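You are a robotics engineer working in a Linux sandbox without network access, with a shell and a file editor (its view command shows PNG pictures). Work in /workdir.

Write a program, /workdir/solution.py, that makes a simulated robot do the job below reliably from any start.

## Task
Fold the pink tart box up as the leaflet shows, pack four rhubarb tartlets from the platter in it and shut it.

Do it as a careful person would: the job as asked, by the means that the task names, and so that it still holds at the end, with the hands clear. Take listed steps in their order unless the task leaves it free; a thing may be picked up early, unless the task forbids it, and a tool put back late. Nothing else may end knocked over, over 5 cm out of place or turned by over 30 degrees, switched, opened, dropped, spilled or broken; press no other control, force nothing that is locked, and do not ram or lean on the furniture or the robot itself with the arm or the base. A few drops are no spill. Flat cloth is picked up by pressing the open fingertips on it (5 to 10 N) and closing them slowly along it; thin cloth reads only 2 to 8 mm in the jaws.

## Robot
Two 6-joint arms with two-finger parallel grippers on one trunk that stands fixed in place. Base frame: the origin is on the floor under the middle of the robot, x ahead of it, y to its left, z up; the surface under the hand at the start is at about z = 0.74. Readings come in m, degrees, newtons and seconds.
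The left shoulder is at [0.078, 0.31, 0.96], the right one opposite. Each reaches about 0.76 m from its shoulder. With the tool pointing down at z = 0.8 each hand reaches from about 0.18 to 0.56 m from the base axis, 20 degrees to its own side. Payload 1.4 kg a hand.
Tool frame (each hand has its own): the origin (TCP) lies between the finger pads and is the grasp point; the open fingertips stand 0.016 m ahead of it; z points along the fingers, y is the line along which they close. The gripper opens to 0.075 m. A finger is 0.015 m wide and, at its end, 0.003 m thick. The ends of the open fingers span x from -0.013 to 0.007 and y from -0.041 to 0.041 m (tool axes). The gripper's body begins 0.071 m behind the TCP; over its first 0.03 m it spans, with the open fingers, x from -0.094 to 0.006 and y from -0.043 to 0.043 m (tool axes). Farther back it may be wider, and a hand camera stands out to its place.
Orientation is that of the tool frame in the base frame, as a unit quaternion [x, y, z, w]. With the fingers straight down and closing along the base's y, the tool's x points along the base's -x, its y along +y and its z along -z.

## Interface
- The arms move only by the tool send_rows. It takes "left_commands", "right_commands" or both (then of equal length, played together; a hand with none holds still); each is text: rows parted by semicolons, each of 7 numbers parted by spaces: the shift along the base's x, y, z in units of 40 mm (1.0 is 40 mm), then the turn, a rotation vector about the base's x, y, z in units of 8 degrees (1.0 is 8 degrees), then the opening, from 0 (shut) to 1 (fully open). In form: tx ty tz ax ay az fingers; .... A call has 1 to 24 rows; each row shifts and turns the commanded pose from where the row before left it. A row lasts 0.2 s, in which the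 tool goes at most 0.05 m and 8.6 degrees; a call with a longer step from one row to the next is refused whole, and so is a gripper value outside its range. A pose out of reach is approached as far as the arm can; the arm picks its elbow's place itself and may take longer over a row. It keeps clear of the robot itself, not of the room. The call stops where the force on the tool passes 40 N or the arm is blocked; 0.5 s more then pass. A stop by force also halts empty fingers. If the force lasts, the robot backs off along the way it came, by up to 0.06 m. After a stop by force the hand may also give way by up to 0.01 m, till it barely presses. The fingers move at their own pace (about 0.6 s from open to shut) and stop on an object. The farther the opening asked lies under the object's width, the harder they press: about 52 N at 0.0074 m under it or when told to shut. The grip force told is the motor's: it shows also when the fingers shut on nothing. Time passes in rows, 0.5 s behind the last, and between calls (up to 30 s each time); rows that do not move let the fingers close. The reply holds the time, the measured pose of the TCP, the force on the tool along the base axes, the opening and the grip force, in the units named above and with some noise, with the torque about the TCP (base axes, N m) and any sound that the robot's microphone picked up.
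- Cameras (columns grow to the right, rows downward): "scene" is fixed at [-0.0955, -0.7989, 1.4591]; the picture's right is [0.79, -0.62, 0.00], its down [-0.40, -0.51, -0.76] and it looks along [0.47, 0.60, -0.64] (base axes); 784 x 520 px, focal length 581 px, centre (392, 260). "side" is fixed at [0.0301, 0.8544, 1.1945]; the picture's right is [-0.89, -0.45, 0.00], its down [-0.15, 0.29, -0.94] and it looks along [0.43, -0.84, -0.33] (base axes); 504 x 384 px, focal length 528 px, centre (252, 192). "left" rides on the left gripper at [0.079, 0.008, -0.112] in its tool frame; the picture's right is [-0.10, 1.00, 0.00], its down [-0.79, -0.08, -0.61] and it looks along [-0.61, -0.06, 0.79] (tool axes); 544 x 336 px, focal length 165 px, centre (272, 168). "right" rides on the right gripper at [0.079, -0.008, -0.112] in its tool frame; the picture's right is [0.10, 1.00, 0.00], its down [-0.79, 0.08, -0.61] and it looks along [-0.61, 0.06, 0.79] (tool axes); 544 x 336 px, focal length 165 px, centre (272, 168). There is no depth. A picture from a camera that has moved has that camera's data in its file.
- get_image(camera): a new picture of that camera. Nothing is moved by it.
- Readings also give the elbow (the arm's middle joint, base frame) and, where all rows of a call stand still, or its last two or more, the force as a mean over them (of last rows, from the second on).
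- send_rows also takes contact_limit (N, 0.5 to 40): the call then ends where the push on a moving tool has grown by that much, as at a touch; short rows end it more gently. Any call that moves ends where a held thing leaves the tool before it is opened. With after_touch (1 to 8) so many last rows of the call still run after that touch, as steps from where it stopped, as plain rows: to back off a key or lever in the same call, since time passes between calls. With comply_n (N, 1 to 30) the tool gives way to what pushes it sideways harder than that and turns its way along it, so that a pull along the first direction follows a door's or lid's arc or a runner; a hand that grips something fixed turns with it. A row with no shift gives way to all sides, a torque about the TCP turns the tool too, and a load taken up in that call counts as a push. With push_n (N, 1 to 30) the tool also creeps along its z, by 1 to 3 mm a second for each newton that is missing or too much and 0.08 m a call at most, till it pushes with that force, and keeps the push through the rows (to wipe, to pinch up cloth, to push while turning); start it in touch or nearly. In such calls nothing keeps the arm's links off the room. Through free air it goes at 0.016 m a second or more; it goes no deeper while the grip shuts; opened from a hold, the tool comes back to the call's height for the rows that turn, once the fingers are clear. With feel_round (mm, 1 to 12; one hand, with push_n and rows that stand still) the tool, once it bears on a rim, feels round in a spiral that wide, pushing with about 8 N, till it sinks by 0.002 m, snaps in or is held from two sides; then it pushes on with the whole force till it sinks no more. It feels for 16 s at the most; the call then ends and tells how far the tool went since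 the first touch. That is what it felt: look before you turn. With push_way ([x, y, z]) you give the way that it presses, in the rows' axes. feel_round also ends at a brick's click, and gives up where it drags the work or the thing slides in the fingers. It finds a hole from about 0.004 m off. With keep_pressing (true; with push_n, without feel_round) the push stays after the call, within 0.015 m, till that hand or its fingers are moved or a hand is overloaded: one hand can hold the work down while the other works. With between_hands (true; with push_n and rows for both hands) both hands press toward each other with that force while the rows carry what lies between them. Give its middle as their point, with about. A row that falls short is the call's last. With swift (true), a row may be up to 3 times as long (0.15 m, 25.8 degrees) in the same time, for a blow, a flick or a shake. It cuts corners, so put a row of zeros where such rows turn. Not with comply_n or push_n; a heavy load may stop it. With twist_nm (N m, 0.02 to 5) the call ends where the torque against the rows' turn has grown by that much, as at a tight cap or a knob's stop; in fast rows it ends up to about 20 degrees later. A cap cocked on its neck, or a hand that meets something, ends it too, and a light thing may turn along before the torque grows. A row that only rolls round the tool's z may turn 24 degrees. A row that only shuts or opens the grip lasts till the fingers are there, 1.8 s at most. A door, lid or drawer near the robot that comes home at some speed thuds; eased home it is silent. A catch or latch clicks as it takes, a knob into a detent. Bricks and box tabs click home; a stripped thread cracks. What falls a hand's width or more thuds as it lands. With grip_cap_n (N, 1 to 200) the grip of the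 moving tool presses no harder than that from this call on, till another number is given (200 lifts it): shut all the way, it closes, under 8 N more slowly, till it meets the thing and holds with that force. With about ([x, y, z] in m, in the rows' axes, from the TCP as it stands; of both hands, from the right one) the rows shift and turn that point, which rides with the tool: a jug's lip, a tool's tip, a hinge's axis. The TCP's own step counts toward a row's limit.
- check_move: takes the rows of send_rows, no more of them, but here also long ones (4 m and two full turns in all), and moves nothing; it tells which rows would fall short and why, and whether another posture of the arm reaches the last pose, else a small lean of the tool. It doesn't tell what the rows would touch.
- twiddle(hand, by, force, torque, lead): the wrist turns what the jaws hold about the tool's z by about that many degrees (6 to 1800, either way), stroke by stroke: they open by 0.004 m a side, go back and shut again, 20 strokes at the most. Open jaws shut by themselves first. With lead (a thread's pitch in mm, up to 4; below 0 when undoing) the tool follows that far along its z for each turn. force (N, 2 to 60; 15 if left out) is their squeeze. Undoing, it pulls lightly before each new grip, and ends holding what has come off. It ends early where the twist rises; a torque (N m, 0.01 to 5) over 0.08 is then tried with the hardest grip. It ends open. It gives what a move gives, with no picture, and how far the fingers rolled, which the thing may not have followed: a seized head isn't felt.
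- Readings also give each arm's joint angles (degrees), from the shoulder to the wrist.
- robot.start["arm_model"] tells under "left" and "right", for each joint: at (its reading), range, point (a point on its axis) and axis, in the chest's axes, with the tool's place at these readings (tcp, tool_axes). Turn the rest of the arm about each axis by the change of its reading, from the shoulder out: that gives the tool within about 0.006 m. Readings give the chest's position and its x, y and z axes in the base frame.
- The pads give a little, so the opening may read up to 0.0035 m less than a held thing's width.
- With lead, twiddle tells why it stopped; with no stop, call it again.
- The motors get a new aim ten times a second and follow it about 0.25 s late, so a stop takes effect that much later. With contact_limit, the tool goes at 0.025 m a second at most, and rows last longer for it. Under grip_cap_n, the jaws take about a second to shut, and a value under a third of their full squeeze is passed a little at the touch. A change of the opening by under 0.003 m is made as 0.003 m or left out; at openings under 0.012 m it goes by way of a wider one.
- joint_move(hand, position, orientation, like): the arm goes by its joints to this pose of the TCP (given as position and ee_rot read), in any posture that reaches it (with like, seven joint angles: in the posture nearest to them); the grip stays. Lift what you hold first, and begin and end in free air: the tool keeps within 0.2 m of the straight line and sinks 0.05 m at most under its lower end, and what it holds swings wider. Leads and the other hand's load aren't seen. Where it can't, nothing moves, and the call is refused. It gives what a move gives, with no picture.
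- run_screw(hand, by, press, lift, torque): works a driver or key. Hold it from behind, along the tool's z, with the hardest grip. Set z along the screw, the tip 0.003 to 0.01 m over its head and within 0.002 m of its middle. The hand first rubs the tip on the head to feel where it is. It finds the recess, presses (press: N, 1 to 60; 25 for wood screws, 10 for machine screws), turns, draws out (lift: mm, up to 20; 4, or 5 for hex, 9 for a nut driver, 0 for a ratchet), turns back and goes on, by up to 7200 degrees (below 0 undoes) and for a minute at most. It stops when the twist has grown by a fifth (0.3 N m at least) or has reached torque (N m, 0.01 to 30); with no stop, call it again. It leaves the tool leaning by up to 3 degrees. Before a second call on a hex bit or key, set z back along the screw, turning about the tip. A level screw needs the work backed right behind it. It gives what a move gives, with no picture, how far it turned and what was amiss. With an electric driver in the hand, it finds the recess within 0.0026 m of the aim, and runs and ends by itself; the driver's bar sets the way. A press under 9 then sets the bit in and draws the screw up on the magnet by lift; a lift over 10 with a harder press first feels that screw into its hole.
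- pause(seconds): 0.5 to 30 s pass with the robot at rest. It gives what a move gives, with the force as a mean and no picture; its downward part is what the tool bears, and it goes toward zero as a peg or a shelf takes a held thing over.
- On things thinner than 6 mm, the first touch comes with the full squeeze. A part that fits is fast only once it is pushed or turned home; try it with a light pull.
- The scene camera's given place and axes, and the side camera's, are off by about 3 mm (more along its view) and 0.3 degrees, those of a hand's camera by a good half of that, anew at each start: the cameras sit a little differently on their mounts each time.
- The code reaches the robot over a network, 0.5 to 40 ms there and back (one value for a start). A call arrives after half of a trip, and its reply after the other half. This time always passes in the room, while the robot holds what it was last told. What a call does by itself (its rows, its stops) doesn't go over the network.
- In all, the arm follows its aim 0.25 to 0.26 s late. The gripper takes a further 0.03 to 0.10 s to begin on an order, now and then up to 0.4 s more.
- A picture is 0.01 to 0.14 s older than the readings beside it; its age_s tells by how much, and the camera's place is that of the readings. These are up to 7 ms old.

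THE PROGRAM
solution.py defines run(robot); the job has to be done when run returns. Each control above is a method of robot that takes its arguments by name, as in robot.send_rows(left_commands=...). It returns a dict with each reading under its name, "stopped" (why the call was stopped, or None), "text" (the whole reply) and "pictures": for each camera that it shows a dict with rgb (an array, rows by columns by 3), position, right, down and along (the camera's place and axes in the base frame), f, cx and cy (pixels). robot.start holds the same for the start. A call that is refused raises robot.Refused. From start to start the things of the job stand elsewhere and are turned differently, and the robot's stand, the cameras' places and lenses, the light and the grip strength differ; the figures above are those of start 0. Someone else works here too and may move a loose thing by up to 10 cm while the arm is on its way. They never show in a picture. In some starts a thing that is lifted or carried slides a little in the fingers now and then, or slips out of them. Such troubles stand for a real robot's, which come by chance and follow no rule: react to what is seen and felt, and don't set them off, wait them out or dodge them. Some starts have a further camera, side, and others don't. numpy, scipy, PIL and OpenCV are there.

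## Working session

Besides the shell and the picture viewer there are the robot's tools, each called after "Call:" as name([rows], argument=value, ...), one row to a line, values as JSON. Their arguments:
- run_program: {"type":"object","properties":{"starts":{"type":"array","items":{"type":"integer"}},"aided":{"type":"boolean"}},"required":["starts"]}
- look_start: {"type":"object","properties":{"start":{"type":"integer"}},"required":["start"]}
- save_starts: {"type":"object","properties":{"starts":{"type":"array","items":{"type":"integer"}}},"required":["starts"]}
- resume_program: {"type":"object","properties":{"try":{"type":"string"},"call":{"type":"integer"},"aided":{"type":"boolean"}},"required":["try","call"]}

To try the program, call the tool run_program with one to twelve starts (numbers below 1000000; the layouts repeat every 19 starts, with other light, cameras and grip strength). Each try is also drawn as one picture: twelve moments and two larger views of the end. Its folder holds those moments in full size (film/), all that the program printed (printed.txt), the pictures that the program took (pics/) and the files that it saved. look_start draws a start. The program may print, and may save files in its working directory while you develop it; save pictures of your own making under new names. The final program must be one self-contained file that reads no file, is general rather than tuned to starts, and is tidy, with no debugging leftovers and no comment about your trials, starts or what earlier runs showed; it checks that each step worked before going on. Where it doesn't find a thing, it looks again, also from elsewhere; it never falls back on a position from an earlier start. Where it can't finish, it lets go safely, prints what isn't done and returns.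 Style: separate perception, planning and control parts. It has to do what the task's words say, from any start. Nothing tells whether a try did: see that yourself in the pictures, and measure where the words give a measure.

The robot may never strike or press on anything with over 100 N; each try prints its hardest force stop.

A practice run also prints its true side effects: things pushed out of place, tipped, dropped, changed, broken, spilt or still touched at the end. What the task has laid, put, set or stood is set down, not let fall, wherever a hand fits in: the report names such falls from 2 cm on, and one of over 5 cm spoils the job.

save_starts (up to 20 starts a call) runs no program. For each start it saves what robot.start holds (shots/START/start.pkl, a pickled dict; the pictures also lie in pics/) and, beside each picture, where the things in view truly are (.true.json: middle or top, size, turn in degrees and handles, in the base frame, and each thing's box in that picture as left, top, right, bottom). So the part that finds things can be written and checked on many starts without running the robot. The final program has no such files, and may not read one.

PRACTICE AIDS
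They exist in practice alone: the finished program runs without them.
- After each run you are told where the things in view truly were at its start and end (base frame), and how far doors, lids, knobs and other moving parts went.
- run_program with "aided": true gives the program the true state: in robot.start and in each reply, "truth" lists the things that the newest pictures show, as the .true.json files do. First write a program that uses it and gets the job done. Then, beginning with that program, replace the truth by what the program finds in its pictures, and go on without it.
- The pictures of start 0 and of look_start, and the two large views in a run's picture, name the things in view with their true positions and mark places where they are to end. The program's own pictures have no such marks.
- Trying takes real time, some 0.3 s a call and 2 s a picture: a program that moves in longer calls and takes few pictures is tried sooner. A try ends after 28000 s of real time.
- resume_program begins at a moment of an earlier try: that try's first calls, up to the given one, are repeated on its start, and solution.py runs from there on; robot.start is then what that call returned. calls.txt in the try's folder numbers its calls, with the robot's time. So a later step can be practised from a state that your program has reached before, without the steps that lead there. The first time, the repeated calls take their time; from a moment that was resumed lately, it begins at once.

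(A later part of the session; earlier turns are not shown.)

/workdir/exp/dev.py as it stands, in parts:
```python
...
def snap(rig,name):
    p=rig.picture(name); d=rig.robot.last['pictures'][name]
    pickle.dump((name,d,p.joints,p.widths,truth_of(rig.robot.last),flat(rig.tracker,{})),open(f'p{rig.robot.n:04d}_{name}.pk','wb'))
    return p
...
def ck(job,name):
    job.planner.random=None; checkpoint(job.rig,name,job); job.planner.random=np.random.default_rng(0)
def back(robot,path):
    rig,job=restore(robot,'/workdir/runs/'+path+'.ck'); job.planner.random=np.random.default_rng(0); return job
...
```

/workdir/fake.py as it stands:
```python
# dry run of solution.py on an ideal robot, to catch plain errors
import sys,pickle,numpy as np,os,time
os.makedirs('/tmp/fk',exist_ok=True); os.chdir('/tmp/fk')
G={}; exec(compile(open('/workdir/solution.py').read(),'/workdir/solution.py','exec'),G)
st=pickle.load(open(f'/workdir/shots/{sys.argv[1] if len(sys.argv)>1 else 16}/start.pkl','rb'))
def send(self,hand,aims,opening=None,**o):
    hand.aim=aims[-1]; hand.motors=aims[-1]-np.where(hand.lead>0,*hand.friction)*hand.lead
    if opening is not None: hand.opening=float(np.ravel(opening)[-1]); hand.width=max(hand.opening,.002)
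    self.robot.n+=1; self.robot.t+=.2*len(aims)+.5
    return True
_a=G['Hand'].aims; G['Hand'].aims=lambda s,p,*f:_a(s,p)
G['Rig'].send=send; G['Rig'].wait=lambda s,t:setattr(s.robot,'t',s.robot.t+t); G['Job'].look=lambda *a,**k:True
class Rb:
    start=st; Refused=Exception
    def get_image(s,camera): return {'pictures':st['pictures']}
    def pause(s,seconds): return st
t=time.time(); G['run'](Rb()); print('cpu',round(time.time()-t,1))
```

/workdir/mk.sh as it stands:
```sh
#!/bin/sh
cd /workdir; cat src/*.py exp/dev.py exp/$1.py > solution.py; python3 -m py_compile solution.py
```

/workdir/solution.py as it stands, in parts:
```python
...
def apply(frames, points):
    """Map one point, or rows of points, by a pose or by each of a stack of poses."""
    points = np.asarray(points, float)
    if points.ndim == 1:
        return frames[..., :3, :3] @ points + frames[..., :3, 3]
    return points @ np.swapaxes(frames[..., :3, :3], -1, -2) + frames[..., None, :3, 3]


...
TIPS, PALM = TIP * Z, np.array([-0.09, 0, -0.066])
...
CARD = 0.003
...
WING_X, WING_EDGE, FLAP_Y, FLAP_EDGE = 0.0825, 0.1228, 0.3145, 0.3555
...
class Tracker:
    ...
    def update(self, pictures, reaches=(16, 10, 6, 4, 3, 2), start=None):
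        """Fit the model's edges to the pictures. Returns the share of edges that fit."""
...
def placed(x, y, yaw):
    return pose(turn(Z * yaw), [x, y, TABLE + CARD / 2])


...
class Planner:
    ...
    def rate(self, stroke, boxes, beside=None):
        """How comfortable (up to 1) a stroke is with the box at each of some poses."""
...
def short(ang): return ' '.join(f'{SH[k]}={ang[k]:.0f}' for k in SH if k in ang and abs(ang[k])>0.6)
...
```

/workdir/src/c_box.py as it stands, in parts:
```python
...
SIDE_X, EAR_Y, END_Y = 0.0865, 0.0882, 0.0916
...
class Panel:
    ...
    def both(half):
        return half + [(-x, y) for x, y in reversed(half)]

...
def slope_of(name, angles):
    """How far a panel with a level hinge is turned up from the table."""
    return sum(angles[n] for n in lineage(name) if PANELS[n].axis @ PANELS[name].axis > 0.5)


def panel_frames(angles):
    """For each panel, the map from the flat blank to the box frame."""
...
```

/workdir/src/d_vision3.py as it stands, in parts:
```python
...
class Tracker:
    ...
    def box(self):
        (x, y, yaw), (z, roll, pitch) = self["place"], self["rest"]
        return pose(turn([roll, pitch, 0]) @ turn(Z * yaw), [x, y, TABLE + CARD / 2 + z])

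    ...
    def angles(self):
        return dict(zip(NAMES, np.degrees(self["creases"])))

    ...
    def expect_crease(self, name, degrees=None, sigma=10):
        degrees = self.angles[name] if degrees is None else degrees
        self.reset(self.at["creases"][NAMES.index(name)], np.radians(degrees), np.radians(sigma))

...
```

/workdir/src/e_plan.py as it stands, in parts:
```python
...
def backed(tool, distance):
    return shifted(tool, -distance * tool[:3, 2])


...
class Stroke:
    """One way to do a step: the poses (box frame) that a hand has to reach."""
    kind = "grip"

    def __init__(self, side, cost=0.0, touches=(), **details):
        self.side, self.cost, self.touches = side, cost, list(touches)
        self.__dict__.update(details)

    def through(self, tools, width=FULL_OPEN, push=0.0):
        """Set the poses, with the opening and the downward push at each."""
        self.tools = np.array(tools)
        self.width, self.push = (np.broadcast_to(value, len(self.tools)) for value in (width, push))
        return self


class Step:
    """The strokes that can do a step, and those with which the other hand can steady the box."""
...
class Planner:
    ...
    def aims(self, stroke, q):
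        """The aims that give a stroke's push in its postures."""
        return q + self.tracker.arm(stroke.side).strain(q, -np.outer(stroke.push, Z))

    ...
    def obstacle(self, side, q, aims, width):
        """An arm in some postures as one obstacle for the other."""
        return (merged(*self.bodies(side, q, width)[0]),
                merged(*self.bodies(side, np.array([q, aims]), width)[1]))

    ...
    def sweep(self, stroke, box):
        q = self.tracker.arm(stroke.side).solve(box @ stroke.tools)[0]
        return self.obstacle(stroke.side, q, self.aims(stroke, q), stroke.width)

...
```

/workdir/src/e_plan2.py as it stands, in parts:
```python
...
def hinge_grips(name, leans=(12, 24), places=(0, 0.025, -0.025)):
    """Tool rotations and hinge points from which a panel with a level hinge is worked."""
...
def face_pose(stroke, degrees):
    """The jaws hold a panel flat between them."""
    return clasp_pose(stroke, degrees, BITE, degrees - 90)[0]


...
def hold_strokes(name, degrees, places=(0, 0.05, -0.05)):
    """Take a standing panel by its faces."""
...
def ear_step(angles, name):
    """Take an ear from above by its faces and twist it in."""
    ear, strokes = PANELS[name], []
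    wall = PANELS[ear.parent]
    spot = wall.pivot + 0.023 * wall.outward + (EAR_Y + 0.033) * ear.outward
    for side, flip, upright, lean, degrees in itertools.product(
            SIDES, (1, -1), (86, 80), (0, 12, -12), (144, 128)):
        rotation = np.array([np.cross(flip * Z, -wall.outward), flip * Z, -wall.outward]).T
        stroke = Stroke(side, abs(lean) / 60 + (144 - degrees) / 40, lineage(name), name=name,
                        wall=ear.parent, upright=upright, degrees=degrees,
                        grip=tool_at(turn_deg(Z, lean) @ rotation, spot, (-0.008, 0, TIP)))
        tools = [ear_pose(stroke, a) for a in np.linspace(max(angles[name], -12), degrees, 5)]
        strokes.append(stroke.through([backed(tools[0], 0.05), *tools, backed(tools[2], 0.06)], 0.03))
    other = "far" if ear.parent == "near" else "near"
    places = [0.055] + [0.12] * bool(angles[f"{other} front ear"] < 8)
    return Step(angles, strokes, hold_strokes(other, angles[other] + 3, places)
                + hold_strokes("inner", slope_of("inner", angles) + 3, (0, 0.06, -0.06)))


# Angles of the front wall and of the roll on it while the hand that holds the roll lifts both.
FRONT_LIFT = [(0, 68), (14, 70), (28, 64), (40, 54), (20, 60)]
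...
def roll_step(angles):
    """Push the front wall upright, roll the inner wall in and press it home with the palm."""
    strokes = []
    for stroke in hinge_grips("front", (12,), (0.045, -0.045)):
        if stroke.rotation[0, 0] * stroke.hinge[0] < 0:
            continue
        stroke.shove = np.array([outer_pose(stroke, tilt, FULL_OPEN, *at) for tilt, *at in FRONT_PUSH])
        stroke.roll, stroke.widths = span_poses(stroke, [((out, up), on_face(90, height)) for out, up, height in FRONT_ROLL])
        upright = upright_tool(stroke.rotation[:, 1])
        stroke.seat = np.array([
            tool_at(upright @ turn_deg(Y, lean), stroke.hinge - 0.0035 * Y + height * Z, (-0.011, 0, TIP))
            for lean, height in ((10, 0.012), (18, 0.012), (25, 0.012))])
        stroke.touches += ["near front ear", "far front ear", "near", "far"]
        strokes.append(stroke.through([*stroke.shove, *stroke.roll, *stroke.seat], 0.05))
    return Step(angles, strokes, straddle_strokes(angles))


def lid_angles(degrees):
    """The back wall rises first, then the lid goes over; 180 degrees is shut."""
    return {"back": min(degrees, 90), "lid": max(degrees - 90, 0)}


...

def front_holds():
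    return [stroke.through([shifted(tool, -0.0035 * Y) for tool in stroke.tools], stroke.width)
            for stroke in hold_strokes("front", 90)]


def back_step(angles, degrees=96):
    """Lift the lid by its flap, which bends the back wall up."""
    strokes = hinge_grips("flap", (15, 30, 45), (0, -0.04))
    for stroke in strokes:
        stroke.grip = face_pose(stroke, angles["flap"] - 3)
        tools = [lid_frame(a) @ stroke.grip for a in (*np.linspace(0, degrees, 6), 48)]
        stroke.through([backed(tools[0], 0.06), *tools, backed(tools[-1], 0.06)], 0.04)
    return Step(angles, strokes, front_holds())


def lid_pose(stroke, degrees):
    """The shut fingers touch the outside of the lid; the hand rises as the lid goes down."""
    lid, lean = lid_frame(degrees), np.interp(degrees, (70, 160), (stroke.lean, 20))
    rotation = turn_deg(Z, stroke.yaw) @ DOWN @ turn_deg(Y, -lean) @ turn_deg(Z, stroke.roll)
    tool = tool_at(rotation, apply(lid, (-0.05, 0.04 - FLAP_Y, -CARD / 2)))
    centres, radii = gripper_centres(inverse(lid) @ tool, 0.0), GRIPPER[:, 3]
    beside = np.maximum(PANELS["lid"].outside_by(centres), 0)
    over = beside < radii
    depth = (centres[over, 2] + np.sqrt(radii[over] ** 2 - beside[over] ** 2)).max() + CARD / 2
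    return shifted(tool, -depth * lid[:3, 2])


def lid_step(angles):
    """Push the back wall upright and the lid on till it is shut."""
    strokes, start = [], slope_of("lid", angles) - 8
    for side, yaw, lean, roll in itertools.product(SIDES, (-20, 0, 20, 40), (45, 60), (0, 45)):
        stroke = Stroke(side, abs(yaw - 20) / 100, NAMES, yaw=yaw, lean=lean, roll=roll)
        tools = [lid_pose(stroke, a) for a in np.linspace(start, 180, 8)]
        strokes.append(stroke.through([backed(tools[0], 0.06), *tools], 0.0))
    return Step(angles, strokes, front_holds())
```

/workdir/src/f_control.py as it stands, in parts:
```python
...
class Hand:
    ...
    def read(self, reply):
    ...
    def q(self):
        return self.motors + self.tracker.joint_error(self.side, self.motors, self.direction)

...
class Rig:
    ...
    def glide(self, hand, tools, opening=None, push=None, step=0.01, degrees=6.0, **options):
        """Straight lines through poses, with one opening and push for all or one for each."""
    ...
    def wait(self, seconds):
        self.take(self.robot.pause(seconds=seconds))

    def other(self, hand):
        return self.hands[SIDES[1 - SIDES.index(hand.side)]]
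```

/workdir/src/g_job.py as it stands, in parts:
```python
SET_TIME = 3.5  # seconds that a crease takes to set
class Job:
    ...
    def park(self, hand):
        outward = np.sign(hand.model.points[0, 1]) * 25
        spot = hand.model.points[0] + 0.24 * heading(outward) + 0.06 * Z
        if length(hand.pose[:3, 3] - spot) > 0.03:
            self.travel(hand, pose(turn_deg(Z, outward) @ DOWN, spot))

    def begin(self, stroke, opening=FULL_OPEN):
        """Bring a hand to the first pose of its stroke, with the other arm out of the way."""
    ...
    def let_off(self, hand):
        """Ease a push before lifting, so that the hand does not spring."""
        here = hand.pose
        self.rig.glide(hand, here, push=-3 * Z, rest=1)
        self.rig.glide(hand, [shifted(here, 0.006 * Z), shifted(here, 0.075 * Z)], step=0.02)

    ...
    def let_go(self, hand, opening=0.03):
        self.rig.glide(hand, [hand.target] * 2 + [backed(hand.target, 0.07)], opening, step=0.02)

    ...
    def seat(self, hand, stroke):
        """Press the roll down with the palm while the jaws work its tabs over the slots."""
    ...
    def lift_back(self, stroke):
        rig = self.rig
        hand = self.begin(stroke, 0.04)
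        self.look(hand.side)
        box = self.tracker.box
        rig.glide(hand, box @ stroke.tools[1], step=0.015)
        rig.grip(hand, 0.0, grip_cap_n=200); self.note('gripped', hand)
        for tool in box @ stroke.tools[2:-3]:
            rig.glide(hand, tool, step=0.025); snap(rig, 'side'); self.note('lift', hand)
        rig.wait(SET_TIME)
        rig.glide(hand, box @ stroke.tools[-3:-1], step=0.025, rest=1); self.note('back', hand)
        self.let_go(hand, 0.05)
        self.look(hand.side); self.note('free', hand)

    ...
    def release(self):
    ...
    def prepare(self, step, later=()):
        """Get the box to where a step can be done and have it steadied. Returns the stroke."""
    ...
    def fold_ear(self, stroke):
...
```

```bash
cd /workdir; python3 - <<'E'
s=open('src/e_plan2.py').read()
s=s.replace("def back_step(angles, degrees=96):","def back_step(angles, degrees=75):").replace("(*np.linspace(0, degrees, 6), 48)","(*np.linspace(0, degrees, 6), 56, 38)")
s=s.replace('''        stroke.touches += ["near front ear"''','''        stroke.away = np.array([stroke.seat[1], backed(stroke.seat[0], 0.06)])
        stroke.touches += ["near front ear"''').replace("*stroke.seat], 0.05","*stroke.seat, *stroke.away], 0.05")
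open('src/e_plan2.py','w').write(s)
E
cat > exp/e28.py <<'E'
def run(robot):
    job=back(robot,'074_start16/rolled'); A=lambda: job.tracker.angles; rig=job.rig
    s=job.prepare(back_step(A()),[lid_step({**A(),'back':35})]); print(s.side,s.rotation[:,2],s.hinge)
    job.lift_back(s); 
    if A()['back']<5: job.tracker.expect_crease('back',35)
    ck(job,'back')
    s=job.prepare(lid_step(A())); print(s.side,s.yaw,s.lean,s.roll)
    hand=job.begin(s,0.0); job.look(hand.side); box=job.tracker.box
    a=slope_of('lid',A())-8
    for b in (60,90,110,125,145,160,170,180):
        rig.glide(hand,[box@lid_pose(s,x) for x in np.linspace(a,b,2+int((b-a)/5))],step=0.02,rest=1); a=b
        snap(rig,'side'); job.note(str(b),hand)
        if b==125: job.release(); job.park(rig.other(hand)); ck(job,'half')
    rig.glide(hand,hand.target,push=-10*Z,rest=3); snap(rig,'side'); job.note('press',hand)
    job.let_off(hand); rig.wait(3); snap(rig,'side'); job.note('off',hand)
E
./mk.sh e28; python3 fake.py | tail -30
```

```text
goal [ 0.34 -0.15] 32 4 s
353 clasped -87,-1,26 t0.1 w2.0 F1,0,-2 g0 b
354 carried -87,0,26 t-0.1 w2.0 F1,0,-2 g0 b
359 held -22,88,35 t0.1 w2.0 F-5,4,-1 g0 b
right [ 0.5    0.    -0.866] [-0.04   -0.3145  0.    ]
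362 gripped -23,-312,22 t-8.1 w2.0 F1,0,-2 g0 b
364 lift -23,-298,79 t-23.2 w2.0 F1,0,-2 g0 b
366 lift -23,-271,130 t-38.2 w2.0 F1,0,-2 g0 b
368 lift -23,-231,172 t-53.1 w2.0 F1,0,-2 g0 b
370 lift -23,-182,201 t-68.0 w2.0 F1,0,-2 g0 b
372 lift -23,-126,218 t-83.0 w2.0 F1,0,-2 g0 b
373 back -24,-252,152 t-45.9 w2.0 F1,0,-2 g0 b
374 free -58,-207,195 t-46.0 w50.0 F1,0,-2 g0 b
CHECKPOINT back call 374 t 49.300000000000004Traceback (most recent call last):
  File "/workdir/fake.py", line 17, in <module>
    t=time.time(); G['run'](Rb()); print('cpu',round(time.time()-t,1))
                   ~~~~~~~~^^^^^^
  File "/workdir/solution.py", line 1803, in run
    s=job.prepare(lid_step(A())); print(s.side,s.yaw,s.lean,s.roll)
  File "/workdir/solution.py", line 1672, in prepare
    t0 = time.time(); goal = planner.best_place([step, *later]); print('goal', goal[:2, 3], round(np.degrees(np.arcsin(goal[1, 0]))), round(time.time() - t0), 's')
                             ~~~~~~~~~~~~~~~~~~^^^^^^^^^^^^^^^^
  File "/workdir/solution.py", line 836, in best_place
    raise Stuck("there is no place on the table where the hands can do it")
Stuck: there is no place on the table where the hands can do it
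```

```bash
cd /workdir; python3 - <<'E'
s=open('src/e_plan2.py').read()
a=s.index("def front_holds"); b=s.index("def back_step")
s=s[:a]+'''def side_holds():
    return [stroke for wall in ("near", "far") for stroke in hold_strokes(wall, 89, (0.05,))]


'''+s[b:]
s=s.replace("front_holds()","side_holds()")
s=s.replace("yaw=yaw, lean=lean, roll=roll)","yaw=yaw, lean=lean, roll=roll, steadied=7)").replace("for a in np.linspace(start, 180, 8)]","for a in (*np.linspace(start, 125, 6), 150, 180)]")
open('src/e_plan2.py','w').write(s)
s=open('src/e_plan.py').read()
s=s.replace('''    kind = "grip"
''','''    kind, steadied = "grip", None
''').replace('''        return self.obstacle(stroke.side, q, self.aims(stroke, q), stroke.width)''','''        part = slice(stroke.steadied)
        return self.obstacle(stroke.side, q[part], self.aims(stroke, q)[part], stroke.width[part])''')
open('src/e_plan.py','w').write(s)
E
./mk.sh e28; python3 fake.py | tail -30
```

```text
353 held 85,29,36 t-1.0 w2.0 F-5,4,-1 g0 b
right [ 0.5    0.    -0.866] [-0.04   -0.3145  0.    ]
356 gripped -23,-312,22 t-8.1 w2.0 F1,0,-2 g0 b
358 lift -23,-298,79 t-23.2 w2.0 F1,0,-2 g0 b
360 lift -23,-271,130 t-38.1 w2.0 F1,0,-2 g0 b
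362 lift -23,-231,172 t-53.1 w2.0 F1,0,-2 g0 b
364 lift -23,-182,201 t-68.0 w2.0 F1,0,-2 g0 b
366 lift -23,-127,218 t-83.0 w2.0 F1,0,-2 g0 b
367 back -24,-252,152 t-45.9 w2.0 F1,0,-2 g0 b
368 free -58,-207,195 t-46.0 w50.0 F1,0,-2 g0 b
CHECKPOINT back call 368 t 32.9
right -20 45 45
371 60 -50,-256,116 t30.0 w2.0 F1,0,-2 g0 b
373 90 -50,-118,183 t26.7 w2.0 F1,0,-2 g0 b
375 110 -50,-55,177 t23.2 w2.0 F1,0,-2 g0 b
377 125 -50,-21,162 t20.5 w2.0 F1,0,-2 g0 b
CHECKPOINT half call 379 t 55.8
381 145 -49,15,130 t17.0 w2.0 F1,0,-2 g0 b
383 160 -49,32,99 t14.2 w2.0 F1,0,-2 g0 b
385 170 -50,38,76 t14.1 w2.0 F1,0,-2 g0 b
387 180 -50,41,53 t14.1 w2.0 F1,0,-2 g0 b
389 press -50,41,53 t14.1 w2.0 F1,0,-2 g0 b
392 off -49,41,128 t14.1 w2.0 F1,0,-2 g0 b
cpu 1.2
```

Call:
resume_program(try="runs/074_start16", call=349, aided=true)

```text
start 16: the program ran to its end; ended at 711 s after 50 calls; force stops 0; side effects: none; picture: runs/075_start16/film.png
truly, at the start (base frame, m): pink tart box middle [0.365, -0.046, 0.741], turned -169.0 degrees; rhubarb tartlet middle [0.386, 0.232, 0.76], turned -79.0 degrees; pink tart box inside top [0.365, -0.047, 0.743], turned -169.0 degrees; rhubarb tartlet middle [0.37, 0.319, 0.76], turned -42.0 degrees; rhubarb tartlet middle [0.294, 0.215, 0.76], turned -5.0 degrees; rhubarb tartlet middle [0.278, 0.302, 0.76], turned 32.0 degrees; pink tart box right front ear middle [0.233, 0.049, 0.741], turned to -0.0 degrees (shut 90.0, open 0.0); pink tart box front wall middle [0.343, 0.069, 0.741], turned to -0.0 degrees (shut 90.0, open 0.0); pink tart box wall top middle [0.338, 0.097, 0.741], turned to -0.0 degrees (shut 90.0, open 0.0); pink tart box inner wall middle [0.333, 0.124, 0.741], turned to 0.0 degrees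 (shut 90.0, open 0.0); pink tart box right side middle [0.255, -0.066, 0.741], turned to 0.0 degrees (shut 90.0, open 0.0); platter middle [0.332, 0.267, 0.744], turned 101.0 degrees; pink tart box left front ear middle [0.453, 0.09, 0.741], turned to -0.0 degrees (shut 90.0, open 0.0); pink tart box left side middle [0.474, -0.025, 0.741], turned to 0.0 degrees (shut 90.0, open 0.0); pink tart box right back ear middle [0.276, -0.18, 0.741], turned to 0.0 degrees (shut 90.0, open 0.0); pink tart box back wall middle [0.386, -0.161, 0.741], turned to -0.0 degrees (shut 90.0, open 0.0)
truly, at the end (base frame, m): pink tart box middle [0.405, -0.169, 0.742], turned -162.0 degrees; rhubarb tartlet middle [0.386, 0.232, 0.76], turned -79.0 degrees; pink tart box inside top [0.406, -0.17, 0.743], turned -162.0 degrees; rhubarb tartlet middle [0.37, 0.319, 0.76], turned -42.0 degrees; rhubarb tartlet middle [0.294, 0.215, 0.76], turned -5.0 degrees; rhubarb tartlet middle [0.278, 0.302, 0.76], turned 32.0 degrees; pink tart box wall top middle [0.378, -0.084, 0.792], turned to 86.0 degrees (shut 90.0, open 0.0); pink tart box right side middle [0.322, -0.195, 0.767], turned to 89.0 degrees (shut 90.0, open 0.0); pink tart box inner wall middle [0.38, -0.088, 0.767], turned to 93.2 degrees (shut 90.0, open 0.0); pink tart box front wall middle [0.377, -0.081, 0.767], turned to 89.4 degrees (shut 90.0, open 0.0); pink tart box right back ear middle [0.377, -0.275, 0.767], turned to 81.4 degrees (shut 90.0, open 0.0); pink tart box left side middle [0.488, -0.142, 0.767], turned to 89.6 degrees (shut 90.0, open 0.0); pink tart box left back ear middle [0.49, -0.24, 0.767], turned to 79.6 degrees (shut 90.0, open 0.0); pink tart box back wall middle [0.441, -0.28, 0.742],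 turned to -0.0 degrees (shut 90.0, open 0.0); platter middle [0.332, 0.267, 0.744], turned 101.0 degrees; pink tart box right lid wing middle [0.393, -0.409, 0.78], turned to 82.8 degrees (shut 90.0, open 0.0)
truly, parts that move: pink tart box right front ear turns from 90 (shut) to 0 (open) degrees: -0 at the start, -0 to -0 on the way, -0 at the end; pink tart box front wall turns from 90 (shut) to 0 (open) degrees: -0 at the start, -0 to 90.7 on the way, 89.4 at the end; pink tart box wall top turns from 90 (shut) to 0 (open) degrees: -0 at the start, -0 to 86.5 on the way, 86 at the end; pink tart box inner wall turns from 90 (shut) to 0 (open) degrees: 0 at the start, 0 to 124.3 on the way, 93.2 at the end; pink tart box right side turns from 90 (shut) to 0 (open) degrees: 0 at the start, 0 to 91.9 on the way, 89 at the end; pink tart box left front ear turns from 90 (shut) to 0 (open) degrees: -0 at the start, -0 to -0 on the way, -0 at the end; pink tart box left side turns from 90 (shut) to 0 (open) degrees: 0 at the start, 0 to 91.9 on the way, 89.6 at the end; pink tart box right back ear turns from 90 (shut) to 0 (open) degrees: 0 at the start, 0 to 83.8 on the way, 81.4 at the end
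L0.2 354 held 89,31,36 t-1.0 w2.0 F-3,3,2 g59 b4,-1,0
right [ 0.5    0.    -0.866] [-0.04   -0.3145  0.    ]
L0.4 358 gripped -23,-312,23 t-8.7 w2.0 F-2,0,1 g59 b-1,-2,0
360 lift -22,-299,78 t-23.2 w2.0 F2,-1,-1 g59 b-1,-2,0 flap=97 lid=8 bk=9
362 lift -22,-270,128 t-37.9 w2.0 F2,-1,-1 g59 b-1,-3,0 flap=94 lid=20 bk=14
364 lift -22,-228,168 t-52.2 w2.0 F1,-1,-1 g59 b-1,-4,0 flap=89 lid=37
366 lift -22,-180,194 t-66.7 w2.0 F-1,0,0 g59 b1,-7,0 flap=86 lid=54
368 lift -21,-127,209 t-82.0 w2.0 F0,0,-1 g59 b-1,-15,0 tilt3 flap=81 lid=69
370 back -20,-249,154 t-46.5 w2.0 F-2,-1,0 g59 b1,-9,0 flap=89 lid=40 FB=80
L0.5 372 free -61,-195,195 t-46.1 w49.9 F3,0,0 g0 b2,1,0 lid=30 bk=4
CHECKPOINT back call 372 t 669.9
right -20 45 45
L0.2 376 60 -50,-256,119 t29.8 w0.0 F1,-2,-1 g45 b-2,0,0 NW=83 flap=81 lid=10
378 90 -49,-117,184 t26.9 w0.0 F0,-1,-2 g45 b-2,0,0 bk=-3
380 110 -51,-55,174 t22.7 w0.0 F-2,0,0 g46 b-2,0,0
382 125 -49,-20,160 t20.2 w0.0 F-2,-1,-1 g46 b-2,0,0
L0.2 CHECKPOINT half call 385 t 695.1
387 145 -49,14,130 t17.1 w0.0 F-1,-1,-1 g45 b-1,0,1 bk=-1
389 160 -51,31,98 t13.8 w0.0 F-2,-1,0 g45 b-1,0,1
391 170 -51,38,77 t13.8 w0.0 F0,-1,1 g45 b-1,0,1
393 180 -51,40,53 t13.7 w0.0 F1,-1,2 g45 b-1,0,1
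395 press -74,35,40 t9.2 w0.0 F0,-1,0 g45 b-1,0,1
399 off -72,37,116 t9.1 w0.0 F0,-1,-2 g46 b-7,1,3 lid=12
```

```bash
cd /workdir
python3 - <<'E'
s=open('src/e_plan2.py').read()
s=s.replace("spot = wall.pivot + 0.023 * wall.outward + (EAR_Y + 0.033) * ear.outward","spot = wall.pivot + 0.026 * wall.outward + (EAR_Y + 0.04) * ear.outward\n    locked = angles[\"front\"] > 80")
s=s.replace("SIDES, (1, -1), (86, 80), (0, 12, -12), (144, 128)):","SIDES, (1, -1), (89,) if locked else (86, 80), (0, 12, -12), (156,) if locked else (156, 144, 128)):")
s=s.replace("(144 - degrees) / 40","(156 - degrees) / 40")
s=s.replace('''    return Step(angles, strokes, hold_strokes(other, angles[other] + 3, places)
                + hold_strokes("inner", slope_of("inner", angles) + 3, (0, 0.06, -0.06)))''','''    return Step(angles, strokes, side_holds() if locked else hold_strokes(other, angles[other] + 3, places)
                + hold_strokes("inner", slope_of("inner", angles) + 3, (0, 0.06, -0.06)))''')
open('src/e_plan2.py','w').write(s)
s=open('exp/e28.py').read()
s=s.replace("    s=job.prepare(back_step","""    for n in ('near back ear','far back ear'): job.fold_ear(job.prepare(ear_step(A(),n)))
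    ck(job,'ears')
    s=job.prepare(back_step""")
open('exp/e28.py','w').write(s)
E
./mk.sh e28; python3 fake.py | head -14
```

```text
353 held 85,29,36 t-1.0 w2.0 F-5,4,-1 g0 b
near back ear right 156 89 0.2
356 gripped -51,-93,26 t0.3 w2.0 F1,0,-2 g0 b
357 twisted -73,-55,25 t-0.9 w2.0 F1,0,-2 g0 b
359 free -67,-88,94 t-0.1 w30.0 F1,0,-2 g0 b
364 held -89,29,36 t1.0 w2.0 F-5,4,-1 g0 b
far back ear right 156 89 0.0
367 gripped 44,-98,26 t0.4 w2.0 F1,0,-2 g0 b
368 twisted 69,-47,26 t-0.9 w2.0 F1,0,-2 g0 b
370 free 44,-85,97 t0.1 w30.0 F1,0,-2 g0 b
CHECKPOINT ears call 370 t 55.300000000000004
375 held 85,29,36 t-1.0 w2.0 F-5,4,-1 g0 b
right [ 0.5    0.    -0.866] [-0.04   -0.3145  0.    ]
378 gripped -23,-312,22 t-8.1 w2.0 F1,0,-2 g0 b
```

Call:
resume_program(try="runs/074_start16", call=349, aided=true)

```text
start 16: the program crashed; ended at 730 s after 57 calls; force stops 0; side effects: none; picture: runs/076_start16/film.png
truly, at the start (base frame, m): pink tart box middle [0.365, -0.046, 0.741], turned -169.0 degrees; rhubarb tartlet middle [0.386, 0.232, 0.76], turned -79.0 degrees; pink tart box inside top [0.365, -0.047, 0.743], turned -169.0 degrees; rhubarb tartlet middle [0.37, 0.319, 0.76], turned -42.0 degrees; rhubarb tartlet middle [0.294, 0.215, 0.76], turned -5.0 degrees; rhubarb tartlet middle [0.278, 0.302, 0.76], turned 32.0 degrees; pink tart box right front ear middle [0.233, 0.049, 0.741], turned to -0.0 degrees (shut 90.0, open 0.0); pink tart box front wall middle [0.343, 0.069, 0.741], turned to -0.0 degrees (shut 90.0, open 0.0); pink tart box wall top middle [0.338, 0.097, 0.741], turned to -0.0 degrees (shut 90.0, open 0.0); pink tart box inner wall middle [0.333, 0.124, 0.741], turned to 0.0 degrees (shut 90.0, open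 0.0); pink tart box right side middle [0.255, -0.066, 0.741], turned to 0.0 degrees (shut 90.0, open 0.0); platter middle [0.332, 0.267, 0.744], turned 101.0 degrees; pink tart box left front ear middle [0.453, 0.09, 0.741], turned to -0.0 degrees (shut 90.0, open 0.0); pink tart box left side middle [0.474, -0.025, 0.741], turned to 0.0 degrees (shut 90.0, open 0.0); pink tart box right back ear middle [0.276, -0.18, 0.741], turned to 0.0 degrees (shut 90.0, open 0.0); pink tart box back wall middle [0.386, -0.161, 0.741], turned to -0.0 degrees (shut 90.0, open 0.0)
truly, at the end (base frame, m): pink tart box middle [0.413, -0.168, 0.741], turned -164.0 degrees; rhubarb tartlet middle [0.386, 0.232, 0.76], turned -79.0 degrees; pink tart box inside top [0.413, -0.17, 0.743], turned -164.0 degrees; rhubarb tartlet middle [0.37, 0.319, 0.76], turned -42.0 degrees; rhubarb tartlet middle [0.294, 0.215, 0.76], turned -5.0 degrees; rhubarb tartlet middle [0.278, 0.302, 0.76], turned 32.0 degrees; pink tart box wall top middle [0.389, -0.083, 0.792], turned to 86.0 degrees (shut 90.0, open 0.0); pink tart box inner wall middle [0.39, -0.086, 0.767], turned to 93.2 degrees (shut 90.0, open 0.0); pink tart box front wall middle [0.388, -0.079, 0.767], turned to 89.4 degrees (shut 90.0, open 0.0); pink tart box left side middle [0.496, -0.144, 0.767], turned to 89.6 degrees (shut 90.0, open 0.0); pink tart box right lid wing middle [0.392, -0.396, 0.812], turned to 90.9 degrees (shut 90.0, open 0.0); pink tart box lid flap middle [0.49, -0.446, 0.842], turned to 99.0 degrees (shut 90.0, open 0.0); pink tart box lid middle [0.471, -0.378, 0.792], turned to -1.2 degrees (shut 90.0, open 0.0); pink tart box left back ear middle [0.493, -0.236, 0.767], turned to 91.3 degrees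 (shut 90.0, open 0.0); pink tart box right side middle [0.329, -0.191, 0.767], turned to 89.2 degrees (shut 90.0, open 0.0); pink tart box left lid wing middle [0.549, -0.352, 0.812], turned to 89.7 degrees (shut 90.0, open 0.0)
truly, parts that move: pink tart box right front ear turns from 90 (shut) to 0 (open) degrees: -0 at the start, -0 to 89.6 on the way, 89.6 at the end; pink tart box front wall turns from 90 (shut) to 0 (open) degrees: -0 at the start, -0 to 89.4 on the way, 89.4 at the end; pink tart box wall top turns from 90 (shut) to 0 (open) degrees: -0 at the start, -0 to 86 on the way, 86 at the end; pink tart box inner wall turns from 90 (shut) to 0 (open) degrees: 0 at the start, 0 to 93.2 on the way, 93.2 at the end; pink tart box right side turns from 90 (shut) to 0 (open) degrees: 0 at the start, 0 to 89.3 on the way, 89.2 at the end; pink tart box left front ear turns from 90 (shut) to 0 (open) degrees: -0 at the start, -0 to -0 on the way, -0 at the end; pink tart box left side turns from 90 (shut) to 0 (open) degrees: 0 at the start, 0 to 89.8 on the way, 89.6 at the end; pink tart box right back ear turns from 90 (shut) to 0 (open) degrees: 0 at the start, 0 to 154.8 on the way, 91.1 at the end
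L0.2 354 held 88,30,35 t-1.1 w2.0 F-2,3,1 g59 b2,-2,0
near back ear right 156 89 0.2
L0.7 358 gripped -50,-93,25 t-0.1 w2.0 F-3,-3,2 g59 b-2,0,0
360 twisted -71,-55,25 t-0.7 w2.0 F2,0,-2 g59 b-1,-2,0 NB=155
L0.7 363 free -67,-82,94 t-0.2 w29.9 F0,0,-2 g0 b-1,0,0 NB=91
L0.1 L0.3 370 held -86,30,34 t0.9 w2.0 F-1,3,0 g59 b2,1,0
far back ear right 156 89 0.0
L0.5 374 gripped 47,-96,28 t0.1 w2.0 F-4,-1,0 g59 b-2,0,1
376 twisted 70,-51,28 t-0.8 w2.0 F-3,-2,0 g59 b-2,0,1 FB=155
L0.7 379 free 45,-84,93 t0.0 w30.2 F1,0,-1 g0 b-1,0,0 FB=91
CHECKPOINT ears call 379 t 693.9
L0.3 L0.2 386 held 88,31,37 t-1.0 w2.0 F-4,3,2 g59 b3,-1,1
right [ 0.5    0.    -0.866] [-0.04   -0.3145  0.    ]
L0.4 390 gripped -20,-312,25 t-8.7 w2.0 F-2,1,0 g59 b-1,-2,1 flap=99
392 lift -20,-299,78 t-23.4 w2.0 F4,-1,0 g59 b-1,-2,1 lid=7
394 lift -20,-271,129 t-38.3 w2.0 F2,-1,-1 g58 b-1,-2,1 flap=96 lid=14
396 lift -21,-229,172 t-53.2 w2.0 F2,-2,-1 g60 b-1,-2,0
398 lift -21,-180,202 t-68.2 w2.0 F0,-2,2 g59 b-1,-2,0 bk=49
400 lift -21,-125,217 t-83.1 w2.0 F-2,-2,3 g59 b-2,-2,0 bk=64
402 back -22,-251,153 t-47.0 w2.0 F-3,-1,1 g59 b-1,-2,0 flap=99 lid=2
L0.7 404 free -56,-204,197 t-46.4 w49.6 F2,-1,0 g0 b-1,-1,1 lid=-1 bk=23
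CHECKPOINT back call 404 t 727.3
L0.2 Traceback (most recent call last):
  File "<frozen runpy>", line 203, in _run_module_as_main
  File "<frozen runpy>", line 88, in _run_code
  File "solution.py", line 1806, in run
    s=job.prepare(lid_step(A())); print(s.side,s.yaw,s.lean,s.roll)
  File "solution.py", line 1673, in prepare
    t0 = time.time(); goal = planner.best_place([step, *later]); print('goal', goal[:2, 3], round(np.degrees(np.arcsin(goal[1, 0]))), round(time.time() - t0), 's')
                             ~~~~~~~~~~~~~~~~~~^^^^^^^^^^^^^^^^
  File "solution.py", line 837, in best_place
    raise Stuck("there is no place on the table where the hands can do it")
<run_path>.Stuck: there is no place on the table where the hands can do it
```

```bash
cd /workdir; python3 - <<'E'
s=open('src/e_plan2.py').read()
a=s.index("def back_step"); b=s.index("def lid_pose")
s=s[:a]+'''# Angles of the back wall and the lid while the hand on the flap creases first one, then the other.
BACK_LIFT = [(0, 0), (8, 8), (20, 12), (36, 12), (52, 12), (66, 12), (49, 29), (33, 45), (29, 18)]


def back_step(angles):
    """Lift the lid by its flap, which bends the back wall up."""
    strokes = hinge_grips("flap", (15, 30, 45), (0, -0.04))
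    for stroke in strokes:
        grip = face_pose(stroke, angles["flap"] - 3)
        tools = [panel_frames({"back": back, "lid": lid})["lid"] @ grip for back, lid in BACK_LIFT]
        stroke.through([backed(tools[0], 0.06), *tools, backed(tools[-1], 0.06)], 0.04)
    return Step(angles, strokes, side_holds())


'''+s[b:]
s=s.replace('''    return {"back": min(degrees, 90), "lid": max(degrees - 90, 0)}''','''    back = np.interp(degrees, (0, 47, 130), (0, 29, 90))
    return {"back": back, "lid": degrees - back}''').replace("(*np.linspace(start, 125, 6), 150, 180)","(*np.linspace(start, 135, 6), 158, 180)")
open('src/e_plan2.py','w').write(s)
s=open('src/g_job.py').read()
a=s.index("        for tool in box @ stroke.tools[2:-3]:"); b=s.index("        self.let_go(hand, 0.05)")
s=s[:a]+'''        for tools in np.split(box @ stroke.tools[2:-2], [5]):
            rig.glide(hand, tools, step=0.025)
            rig.wait(SET_TIME); snap(rig, 'side'); self.note('lift', hand)
        rig.glide(hand, box @ stroke.tools[-2], step=0.025, rest=1); self.note('back', hand)
'''+s[b:]
open('src/g_job.py','w').write(s)
s=open('exp/e28.py').read()
s=s.replace("074_start16/rolled","076_start16/ears").replace("""    for n in ('near back ear','far back ear'): job.fold_ear(job.prepare(ear_step(A(),n)))
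    ck(job,'ears')
""","").replace("(60,90,110,125,145,160,170,180)","(70,100,135,150,160,170,180)").replace("b==125","b==135").replace("job.tracker.expect_crease('back',35)","job.tracker.expect_crease('back',29); job.tracker.expect_crease('lid',18)").replace("'back':35}","'back':29,'lid':18}")
open('exp/e28.py','w').write(s)
E
./mk.sh e28; python3 fake.py | tail -20
```

```text
384 held 87,31,35 t-1.0 w2.0 F-1,2,2 g0 b
right [ 0.5    0.    -0.866] [-0.04   -0.3145  0.    ]
387 gripped -22,-310,22 t-8.6 w2.0 F1,0,-1 g0 b
389 lift -23,-123,216 t-86.4 w2.0 F1,0,-1 g0 b
391 lift -23,-147,197 t-86.4 w2.0 F1,0,-1 g0 b
392 back -23,-234,164 t-55.4 w2.0 F1,0,-1 g0 b
393 free -58,-183,198 t-55.5 w50.0 F1,0,-1 g0 b
CHECKPOINT back call 393 t 31.000000000000007
right -20 45 45
396 70 -49,-216,144 t29.9 w2.0 F1,0,-1 g0 b
398 100 -50,-103,180 t24.9 w2.0 F1,0,-1 g0 b
400 135 -50,-1,148 t18.6 w2.0 F1,0,-1 g0 b
CHECKPOINT half call 402 t 52.60000000000001
404 150 -49,23,120 t16.0 w2.0 F1,0,-1 g0 b
406 160 -49,34,99 t14.1 w2.0 F1,0,-1 g0 b
408 170 -50,40,76 t14.0 w2.0 F1,0,-1 g0 b
410 180 -50,42,53 t14.0 w2.0 F1,0,-1 g0 b
412 press -50,42,53 t14.0 w2.0 F1,0,-1 g0 b
415 off -50,44,128 t14.0 w2.0 F1,0,-1 g0 b
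cpu 1.2
```

Call:
resume_program(try="runs/076_start16", call=379, aided=true)

```text
start 16: the program crashed; ended at 732 s after 22 calls; force stops 0; side effects: none; picture: runs/077_start16/film.png
truly, at the start (base frame, m): pink tart box middle [0.365, -0.046, 0.741], turned -169.0 degrees; rhubarb tartlet middle [0.386, 0.232, 0.76], turned -79.0 degrees; pink tart box inside top [0.365, -0.047, 0.743], turned -169.0 degrees; rhubarb tartlet middle [0.37, 0.319, 0.76], turned -42.0 degrees; rhubarb tartlet middle [0.294, 0.215, 0.76], turned -5.0 degrees; rhubarb tartlet middle [0.278, 0.302, 0.76], turned 32.0 degrees; pink tart box right front ear middle [0.233, 0.049, 0.741], turned to -0.0 degrees (shut 90.0, open 0.0); pink tart box front wall middle [0.343, 0.069, 0.741], turned to -0.0 degrees (shut 90.0, open 0.0); pink tart box wall top middle [0.338, 0.097, 0.741], turned to -0.0 degrees (shut 90.0, open 0.0); pink tart box inner wall middle [0.333, 0.124, 0.741], turned to 0.0 degrees (shut 90.0, open 0.0); pink tart box right side middle [0.255, -0.066, 0.741], turned to 0.0 degrees (shut 90.0, open 0.0); platter middle [0.332, 0.267, 0.744], turned 101.0 degrees; pink tart box left front ear middle [0.453, 0.09, 0.741], turned to -0.0 degrees (shut 90.0, open 0.0); pink tart box left side middle [0.474, -0.025, 0.741], turned to 0.0 degrees (shut 90.0, open 0.0); pink tart box right back ear middle [0.276, -0.18, 0.741], turned to 0.0 degrees (shut 90.0, open 0.0); pink tart box back wall middle [0.386, -0.161, 0.741], turned to -0.0 degrees (shut 90.0, open 0.0)
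truly, at the end (base frame, m): pink tart box middle [0.415, -0.166, 0.741], turned -165.0 degrees; rhubarb tartlet middle [0.386, 0.232, 0.76], turned -79.0 degrees; pink tart box inside top [0.415, -0.168, 0.743], turned -165.0 degrees; rhubarb tartlet middle [0.37, 0.319, 0.76], turned -42.0 degrees; rhubarb tartlet middle [0.294, 0.215, 0.76], turned -5.0 degrees; rhubarb tartlet middle [0.278, 0.302, 0.76], turned 32.0 degrees; pink tart box wall top middle [0.392, -0.081, 0.792], turned to 86.0 degrees (shut 90.0, open 0.0); pink tart box inner wall middle [0.393, -0.085, 0.767], turned to 93.2 degrees (shut 90.0, open 0.0); pink tart box front wall middle [0.391, -0.078, 0.767], turned to 89.4 degrees (shut 90.0, open 0.0); pink tart box left side middle [0.498, -0.143, 0.767], turned to 90.2 degrees (shut 90.0, open 0.0); pink tart box right lid wing middle [0.393, -0.396, 0.809], turned to 90.9 degrees (shut 90.0, open 0.0); pink tart box lid flap middle [0.491, -0.446, 0.836], turned to 100.9 degrees (shut 90.0, open 0.0); pink tart box lid middle [0.473, -0.378, 0.789], turned to -1.5 degrees (shut 90.0, open 0.0); pink tart box left back ear middle [0.494, -0.235, 0.766], turned to 91.3 degrees (shut 90.0, open 0.0); pink tart box right back ear middle [0.381, -0.266, 0.767], turned to 91.1 degrees (shut 90.0, open 0.0); pink tart box right side middle [0.331, -0.189, 0.767], turned to 89.2 degrees (shut 90.0, open 0.0)
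truly, parts that move: pink tart box right front ear turns from 90 (shut) to 0 (open) degrees: -0 at the start, -0 to -0 on the way, -0 at the end; pink tart box front wall turns from 90 (shut) to 0 (open) degrees: -0 at the start, -0 to 89.4 on the way, 89.4 at the end; pink tart box wall top turns from 90 (shut) to 0 (open) degrees: -0 at the start, -0 to 86 on the way, 86 at the end; pink tart box inner wall turns from 90 (shut) to 0 (open) degrees: 0 at the start, 0 to 93.2 on the way, 93.2 at the end; pink tart box right side turns from 90 (shut) to 0 (open) degrees: 0 at the start, 0 to 89.3 on the way, 89.2 at the end; pink tart box left front ear turns from 90 (shut) to 0 (open) degrees: -0 at the start, -0 to -0 on the way, -0 at the end; pink tart box left side turns from 90 (shut) to 0 (open) degrees: 0 at the start, 0 to 90.2 on the way, 90.2 at the end; pink tart box right back ear turns from 90 (shut) to 0 (open) degrees: 0 at the start, 0 to 154.8 on the way, 91.1 at the end
L0.3 L0.2 386 held 90,28,39 t-0.7 w2.0 F-2,2,0 g59 b5,0,0
right [ 0.5    0.    -0.866] [-0.04   -0.3145  0.    ]
L0.3 390 gripped -21,-311,24 t-8.7 w2.0 F-3,1,1 g58 b0,-1,1
393 lift -21,-124,216 t-86.4 w2.0 F2,0,2 g59 b-1,-2,0 flap=98 lid=13 bk=66
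396 lift -21,-147,207 t-87.3 w2.0 F1,-3,8 g59 b1,0,0 flap=107 bk=59
397 back -24,-234,165 t-56.0 w2.0 F0,0,-1 g58 b0,-1,0 flap=103 lid=3 bk=40
L0.7 399 free -56,-182,200 t-55.4 w49.6 F2,0,-1 g0 b-1,0,0 flap=101 lid=-2 bk=21
CHECKPOINT back call 399 t 729.2
L0.2 Traceback (most recent call last):
  File "<frozen runpy>", line 203, in _run_module_as_main
  File "<frozen runpy>", line 88, in _run_code
  File "solution.py", line 1809, in run
    s=job.prepare(lid_step(A())); print(s.side,s.yaw,s.lean,s.roll)
  File "solution.py", line 1678, in prepare
    t0 = time.time(); goal = planner.best_place([step, *later]); print('goal', goal[:2, 3], round(np.degrees(np.arcsin(goal[1, 0]))), round(time.time() - t0), 's')
                             ~~~~~~~~~~~~~~~~~~^^^^^^^^^^^^^^^^
  File "solution.py", line 837, in best_place
    raise Stuck("there is no place on the table where the hands can do it")
<run_path>.Stuck: there is no place on the table where the hands can do it
```

```bash
cd /workdir; python3 - <<'E'
s=open('src/e_plan2.py').read()
s=s.replace("back = np.interp(degrees, (0, 47, 130), (0, 29, 90))","back = np.interp(degrees, (0, 25, 104), (0, 25, 90))")
s=s.replace('slope_of("lid", angles) - 8','slope_of("lid", angles) - 3').replace("(-20, 0, 20, 40), (45, 60), (0, 45))","(-20, 0, 20, 40), (45, 60, 70), (0, 45, 90))")
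s=s.replace("(-0.05, 0.04 - FLAP_Y, -CARD / 2)","(-0.056, 0.03 - FLAP_Y, -CARD / 2)")
open('src/e_plan2.py','w').write(s)
E
cat > t22.py <<'E'
import sys,pickle
G={}; exec(compile(open('/workdir/solution.py').read(),'solution.py','exec'),G); globals().update(G)
job=back(None,'076_start16/back'); tr=job.tracker; P=job.planner; A=tr.angles; print(short(A),tr['place'])
xs=np.arange(.28,.49,.04); ys=np.arange(-.33,-.02,.05); yaws=(-30,-15,0,15,30)
boxes=np.array([placed(x,y,np.radians(w)) for x in xs for w in yaws for y in ys])
for nm,st in (('shut21',lid_step({**A,'back':21,'lid':0})),('shut16',lid_step({**A,'back':16,'lid':0}))):
    print(nm,len(st.strokes))
    R=np.array([P.rate(s,boxes) for s in st.strokes]); M=R.max(0).reshape(len(xs),len(yaws),len(ys))
    for i,x in enumerate(xs): print(f'{x:.2f}','   '.join(''.join('.' if v<=0 else str(min(9,int(v*10))) for v in r) for r in M[i]))
    if 'shut' in nm: print([(s.yaw,s.lean,s.roll,int((r>.3).sum()),int(1e3*apply(s.tools[1],TIPS)[2])) for s,r in zip(st.strokes,R) if s.side=='right'])
E
./mk.sh e28; python3 t22.py | sed 's/np.float64//g'
```

```text
N=89 F=89 fr=90 top=86 in=93 bk=23 lid=-1 flap=99 NF=90 NB=91 FF=82 FB=91 NW=91 FW=90 [ 0.4107 -0.1666  0.2632]
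shut21 72
0.28 4......   .......   .......   .......   .......
0.32 4......   99.....   94.....   210....   1000...
0.36 4......   99.....   9991...   9999777   9999999
0.40 4......   99.....   99995..   9999999   9999999
0.44 5......   99.....   9999999   9999999   9999999
0.48 9......   9991110   9999999   9999999   9999999
[(-20, 45, 0, 0, -78), (-20, 45, 45, 0, -53), (-20, 45, 90, 0, -36), (-20, 60, 0, 0, -76), (-20, 60, 45, 0, -2), (-20, 60, 90, 36, 19), (-20, 70, 0, 0, -61), (-20, 70, 45, 0, 18), (-20, 70, 90, 34, 30), (0, 45, 0, 0, -78), (0, 45, 45, 0, -49), (0, 45, 90, 0, -31), (0, 60, 0, 0, -68), (0, 60, 45, 0, 8), (0, 60, 90, 61, 26), (0, 70, 0, 0, -1), (0, 70, 45, 0, 12), (0, 70, 90, 56, 34), (20, 45, 0, 0, -77), (20, 45, 45, 0, -41), (20, 45, 90, 0, -26), (20, 60, 0, 0, -54), (20, 60, 45, 47, 19), (20, 60, 90, 61, 26), (20, 70, 0, 0, 2), (20, 70, 45, 0, 23), (20, 70, 90, 51, 36), (40, 45, 0, 0, -74), (40, 45, 45, 48, 7), (40, 45, 90, 56, 9), (40, 60, 0, 0, -48), (40, 60, 45, 37, 21), (40, 60, 90, 43, 25), (40, 70, 0, 0, -1), (40, 70, 45, 0, 27), (40, 70, 90, 28, 34)]
shut16 72
0.28 .......   .......   .......   .......   .......
0.32 .......   2......   32.....   210....   .......
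0.36 .......   2......   32.....   3333322   3333333
0.40 .......   2......   332....   3333322   3333333
0.44 .......   2......   33322..   3333332   .333333
0.48 .......   32.....   3332222   3333333   .333333
[(-20, 45, 0, 0, -98), (-20, 45, 45, 0, -74), (-20, 45, 90, 0, -56), (-20, 60, 0, 0, -95), (-20, 60, 45, 0, -22), (-20, 60, 90, 0, 2), (-20, 70, 0, 0, -78), (-20, 70, 45, 0, 0), (-20, 70, 90, 0, 13), (0, 45, 0, 0, -97), (0, 45, 45, 0, -72), (0, 45, 90, 0, -52), (0, 60, 0, 0, -87), (0, 60, 45, 0, -21), (0, 60, 90, 60, 9), (0, 70, 0, 0, -19), (0, 70, 45, 0, -7), (0, 70, 90, 0, 16), (20, 45, 0, 0, -96), (20, 45, 45, 0, -69), (20, 45, 90, 0, -52), (20, 60, 0, 0, -78), (20, 60, 45, 0, -8), (20, 60, 90, 0, 7), (20, 70, 0, 0, -24), (20, 70, 45, 0, 3), (20, 70, 90, 0, 18), (40, 45, 0, 0, -94), (40, 45, 45, 0, -63), (40, 45, 90, 0, -36), (40, 60, 0, 0, -73), (40, 60, 45, 0, 0), (40, 60, 90, 0, 1), (40, 70, 0, 0, -22), (40, 70, 45, 0, 5), (40, 70, 90, 0, 15)]
```

```bash
cd /workdir; python3 - <<'E'
s=open('src/e_plan2.py').read()
s=s.replace("(-20, 0, 20, 40), (45, 60, 70), (0, 45, 90))","(-20, 0, 20, 40), (50, 60, 70), (70, 90))").replace("abs(yaw - 20) / 100","abs(yaw - 10) / 100 + abs(lean - 60) / 100")
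s=s.replace("creases first one, then the other.","lifts both.").replace("(66, 12), (49, 29), (33, 45), (29, 18)]","(66, 12), (46, 6), (26, 0)]")
open('src/e_plan2.py','w').write(s)
s=open('src/g_job.py').read()
a=s.index("        for tools in np.split(box @ stroke.tools[2:-2], [5]):"); b=s.index("        self.let_go(hand, 0.05)")
s=s[:a]+'''        rig.glide(hand, box @ stroke.tools[2:-3], step=0.025)
        rig.wait(SET_TIME); snap(rig, 'side'); self.note('lift', hand)
        rig.glide(hand, box @ stroke.tools[-3:-1], step=0.025, rest=1); self.note('back', hand)
'''+s[b:]
open('src/g_job.py','w').write(s)
E
cat > exp/e29.py <<'E'
def run(robot):
    job=back(robot,'076_start16/back'); A=lambda: job.tracker.angles; rig=job.rig
    s=job.prepare(lid_step(A())); print(s.side,s.yaw,s.lean,s.roll)
    hand=job.begin(s,0.0); job.look(hand.side); box=job.tracker.box
    a=slope_of('lid',A())-3
    for b in (50,80,104,135,150,160,170,180):
        rig.glide(hand,[box@lid_pose(s,x) for x in np.linspace(a,b,2+int((b-a)/5))],step=0.02,rest=1); a=b
        snap(rig,'side'); job.note(str(b),hand)
        if b==135: job.release(); job.park(rig.other(hand)); job.stroke=s; ck(job,'half')
    rig.glide(hand,hand.target,push=-10*Z,rest=3); snap(rig,'side'); job.note('press',hand)
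    job.let_off(hand); rig.wait(3); snap(rig,'side'); job.note('off',hand)
E
./mk.sh e29; python3 fake.py | tail -20
```

```text
right 0 60 70
407 50 -56,-239,128 t54.5 w2.0 F2,-1,0 g0 b
409 80 -56,-151,185 t50.8 w2.0 F2,-1,0 g0 b
411 104 -56,-64,191 t41.6 w2.0 F2,-1,0 g0 b
413 135 -56,5,155 t29.0 w2.0 F2,-1,0 g0 b
CHECKPOINT half call 415 t 22.500000000000004
417 150 -56,30,125 t22.9 w2.0 F2,-1,0 g0 b
419 160 -56,41,103 t18.7 w2.0 F2,-1,0 g0 b
421 170 -55,48,78 t18.9 w2.0 F2,-1,0 g0 b
423 180 -55,51,53 t18.9 w2.0 F2,-1,0 g0 b
425 press -55,51,53 t18.9 w2.0 F2,-1,0 g0 b
428 off -55,51,128 t19.0 w2.0 F2,-1,0 g0 b
cpu 0.7
```

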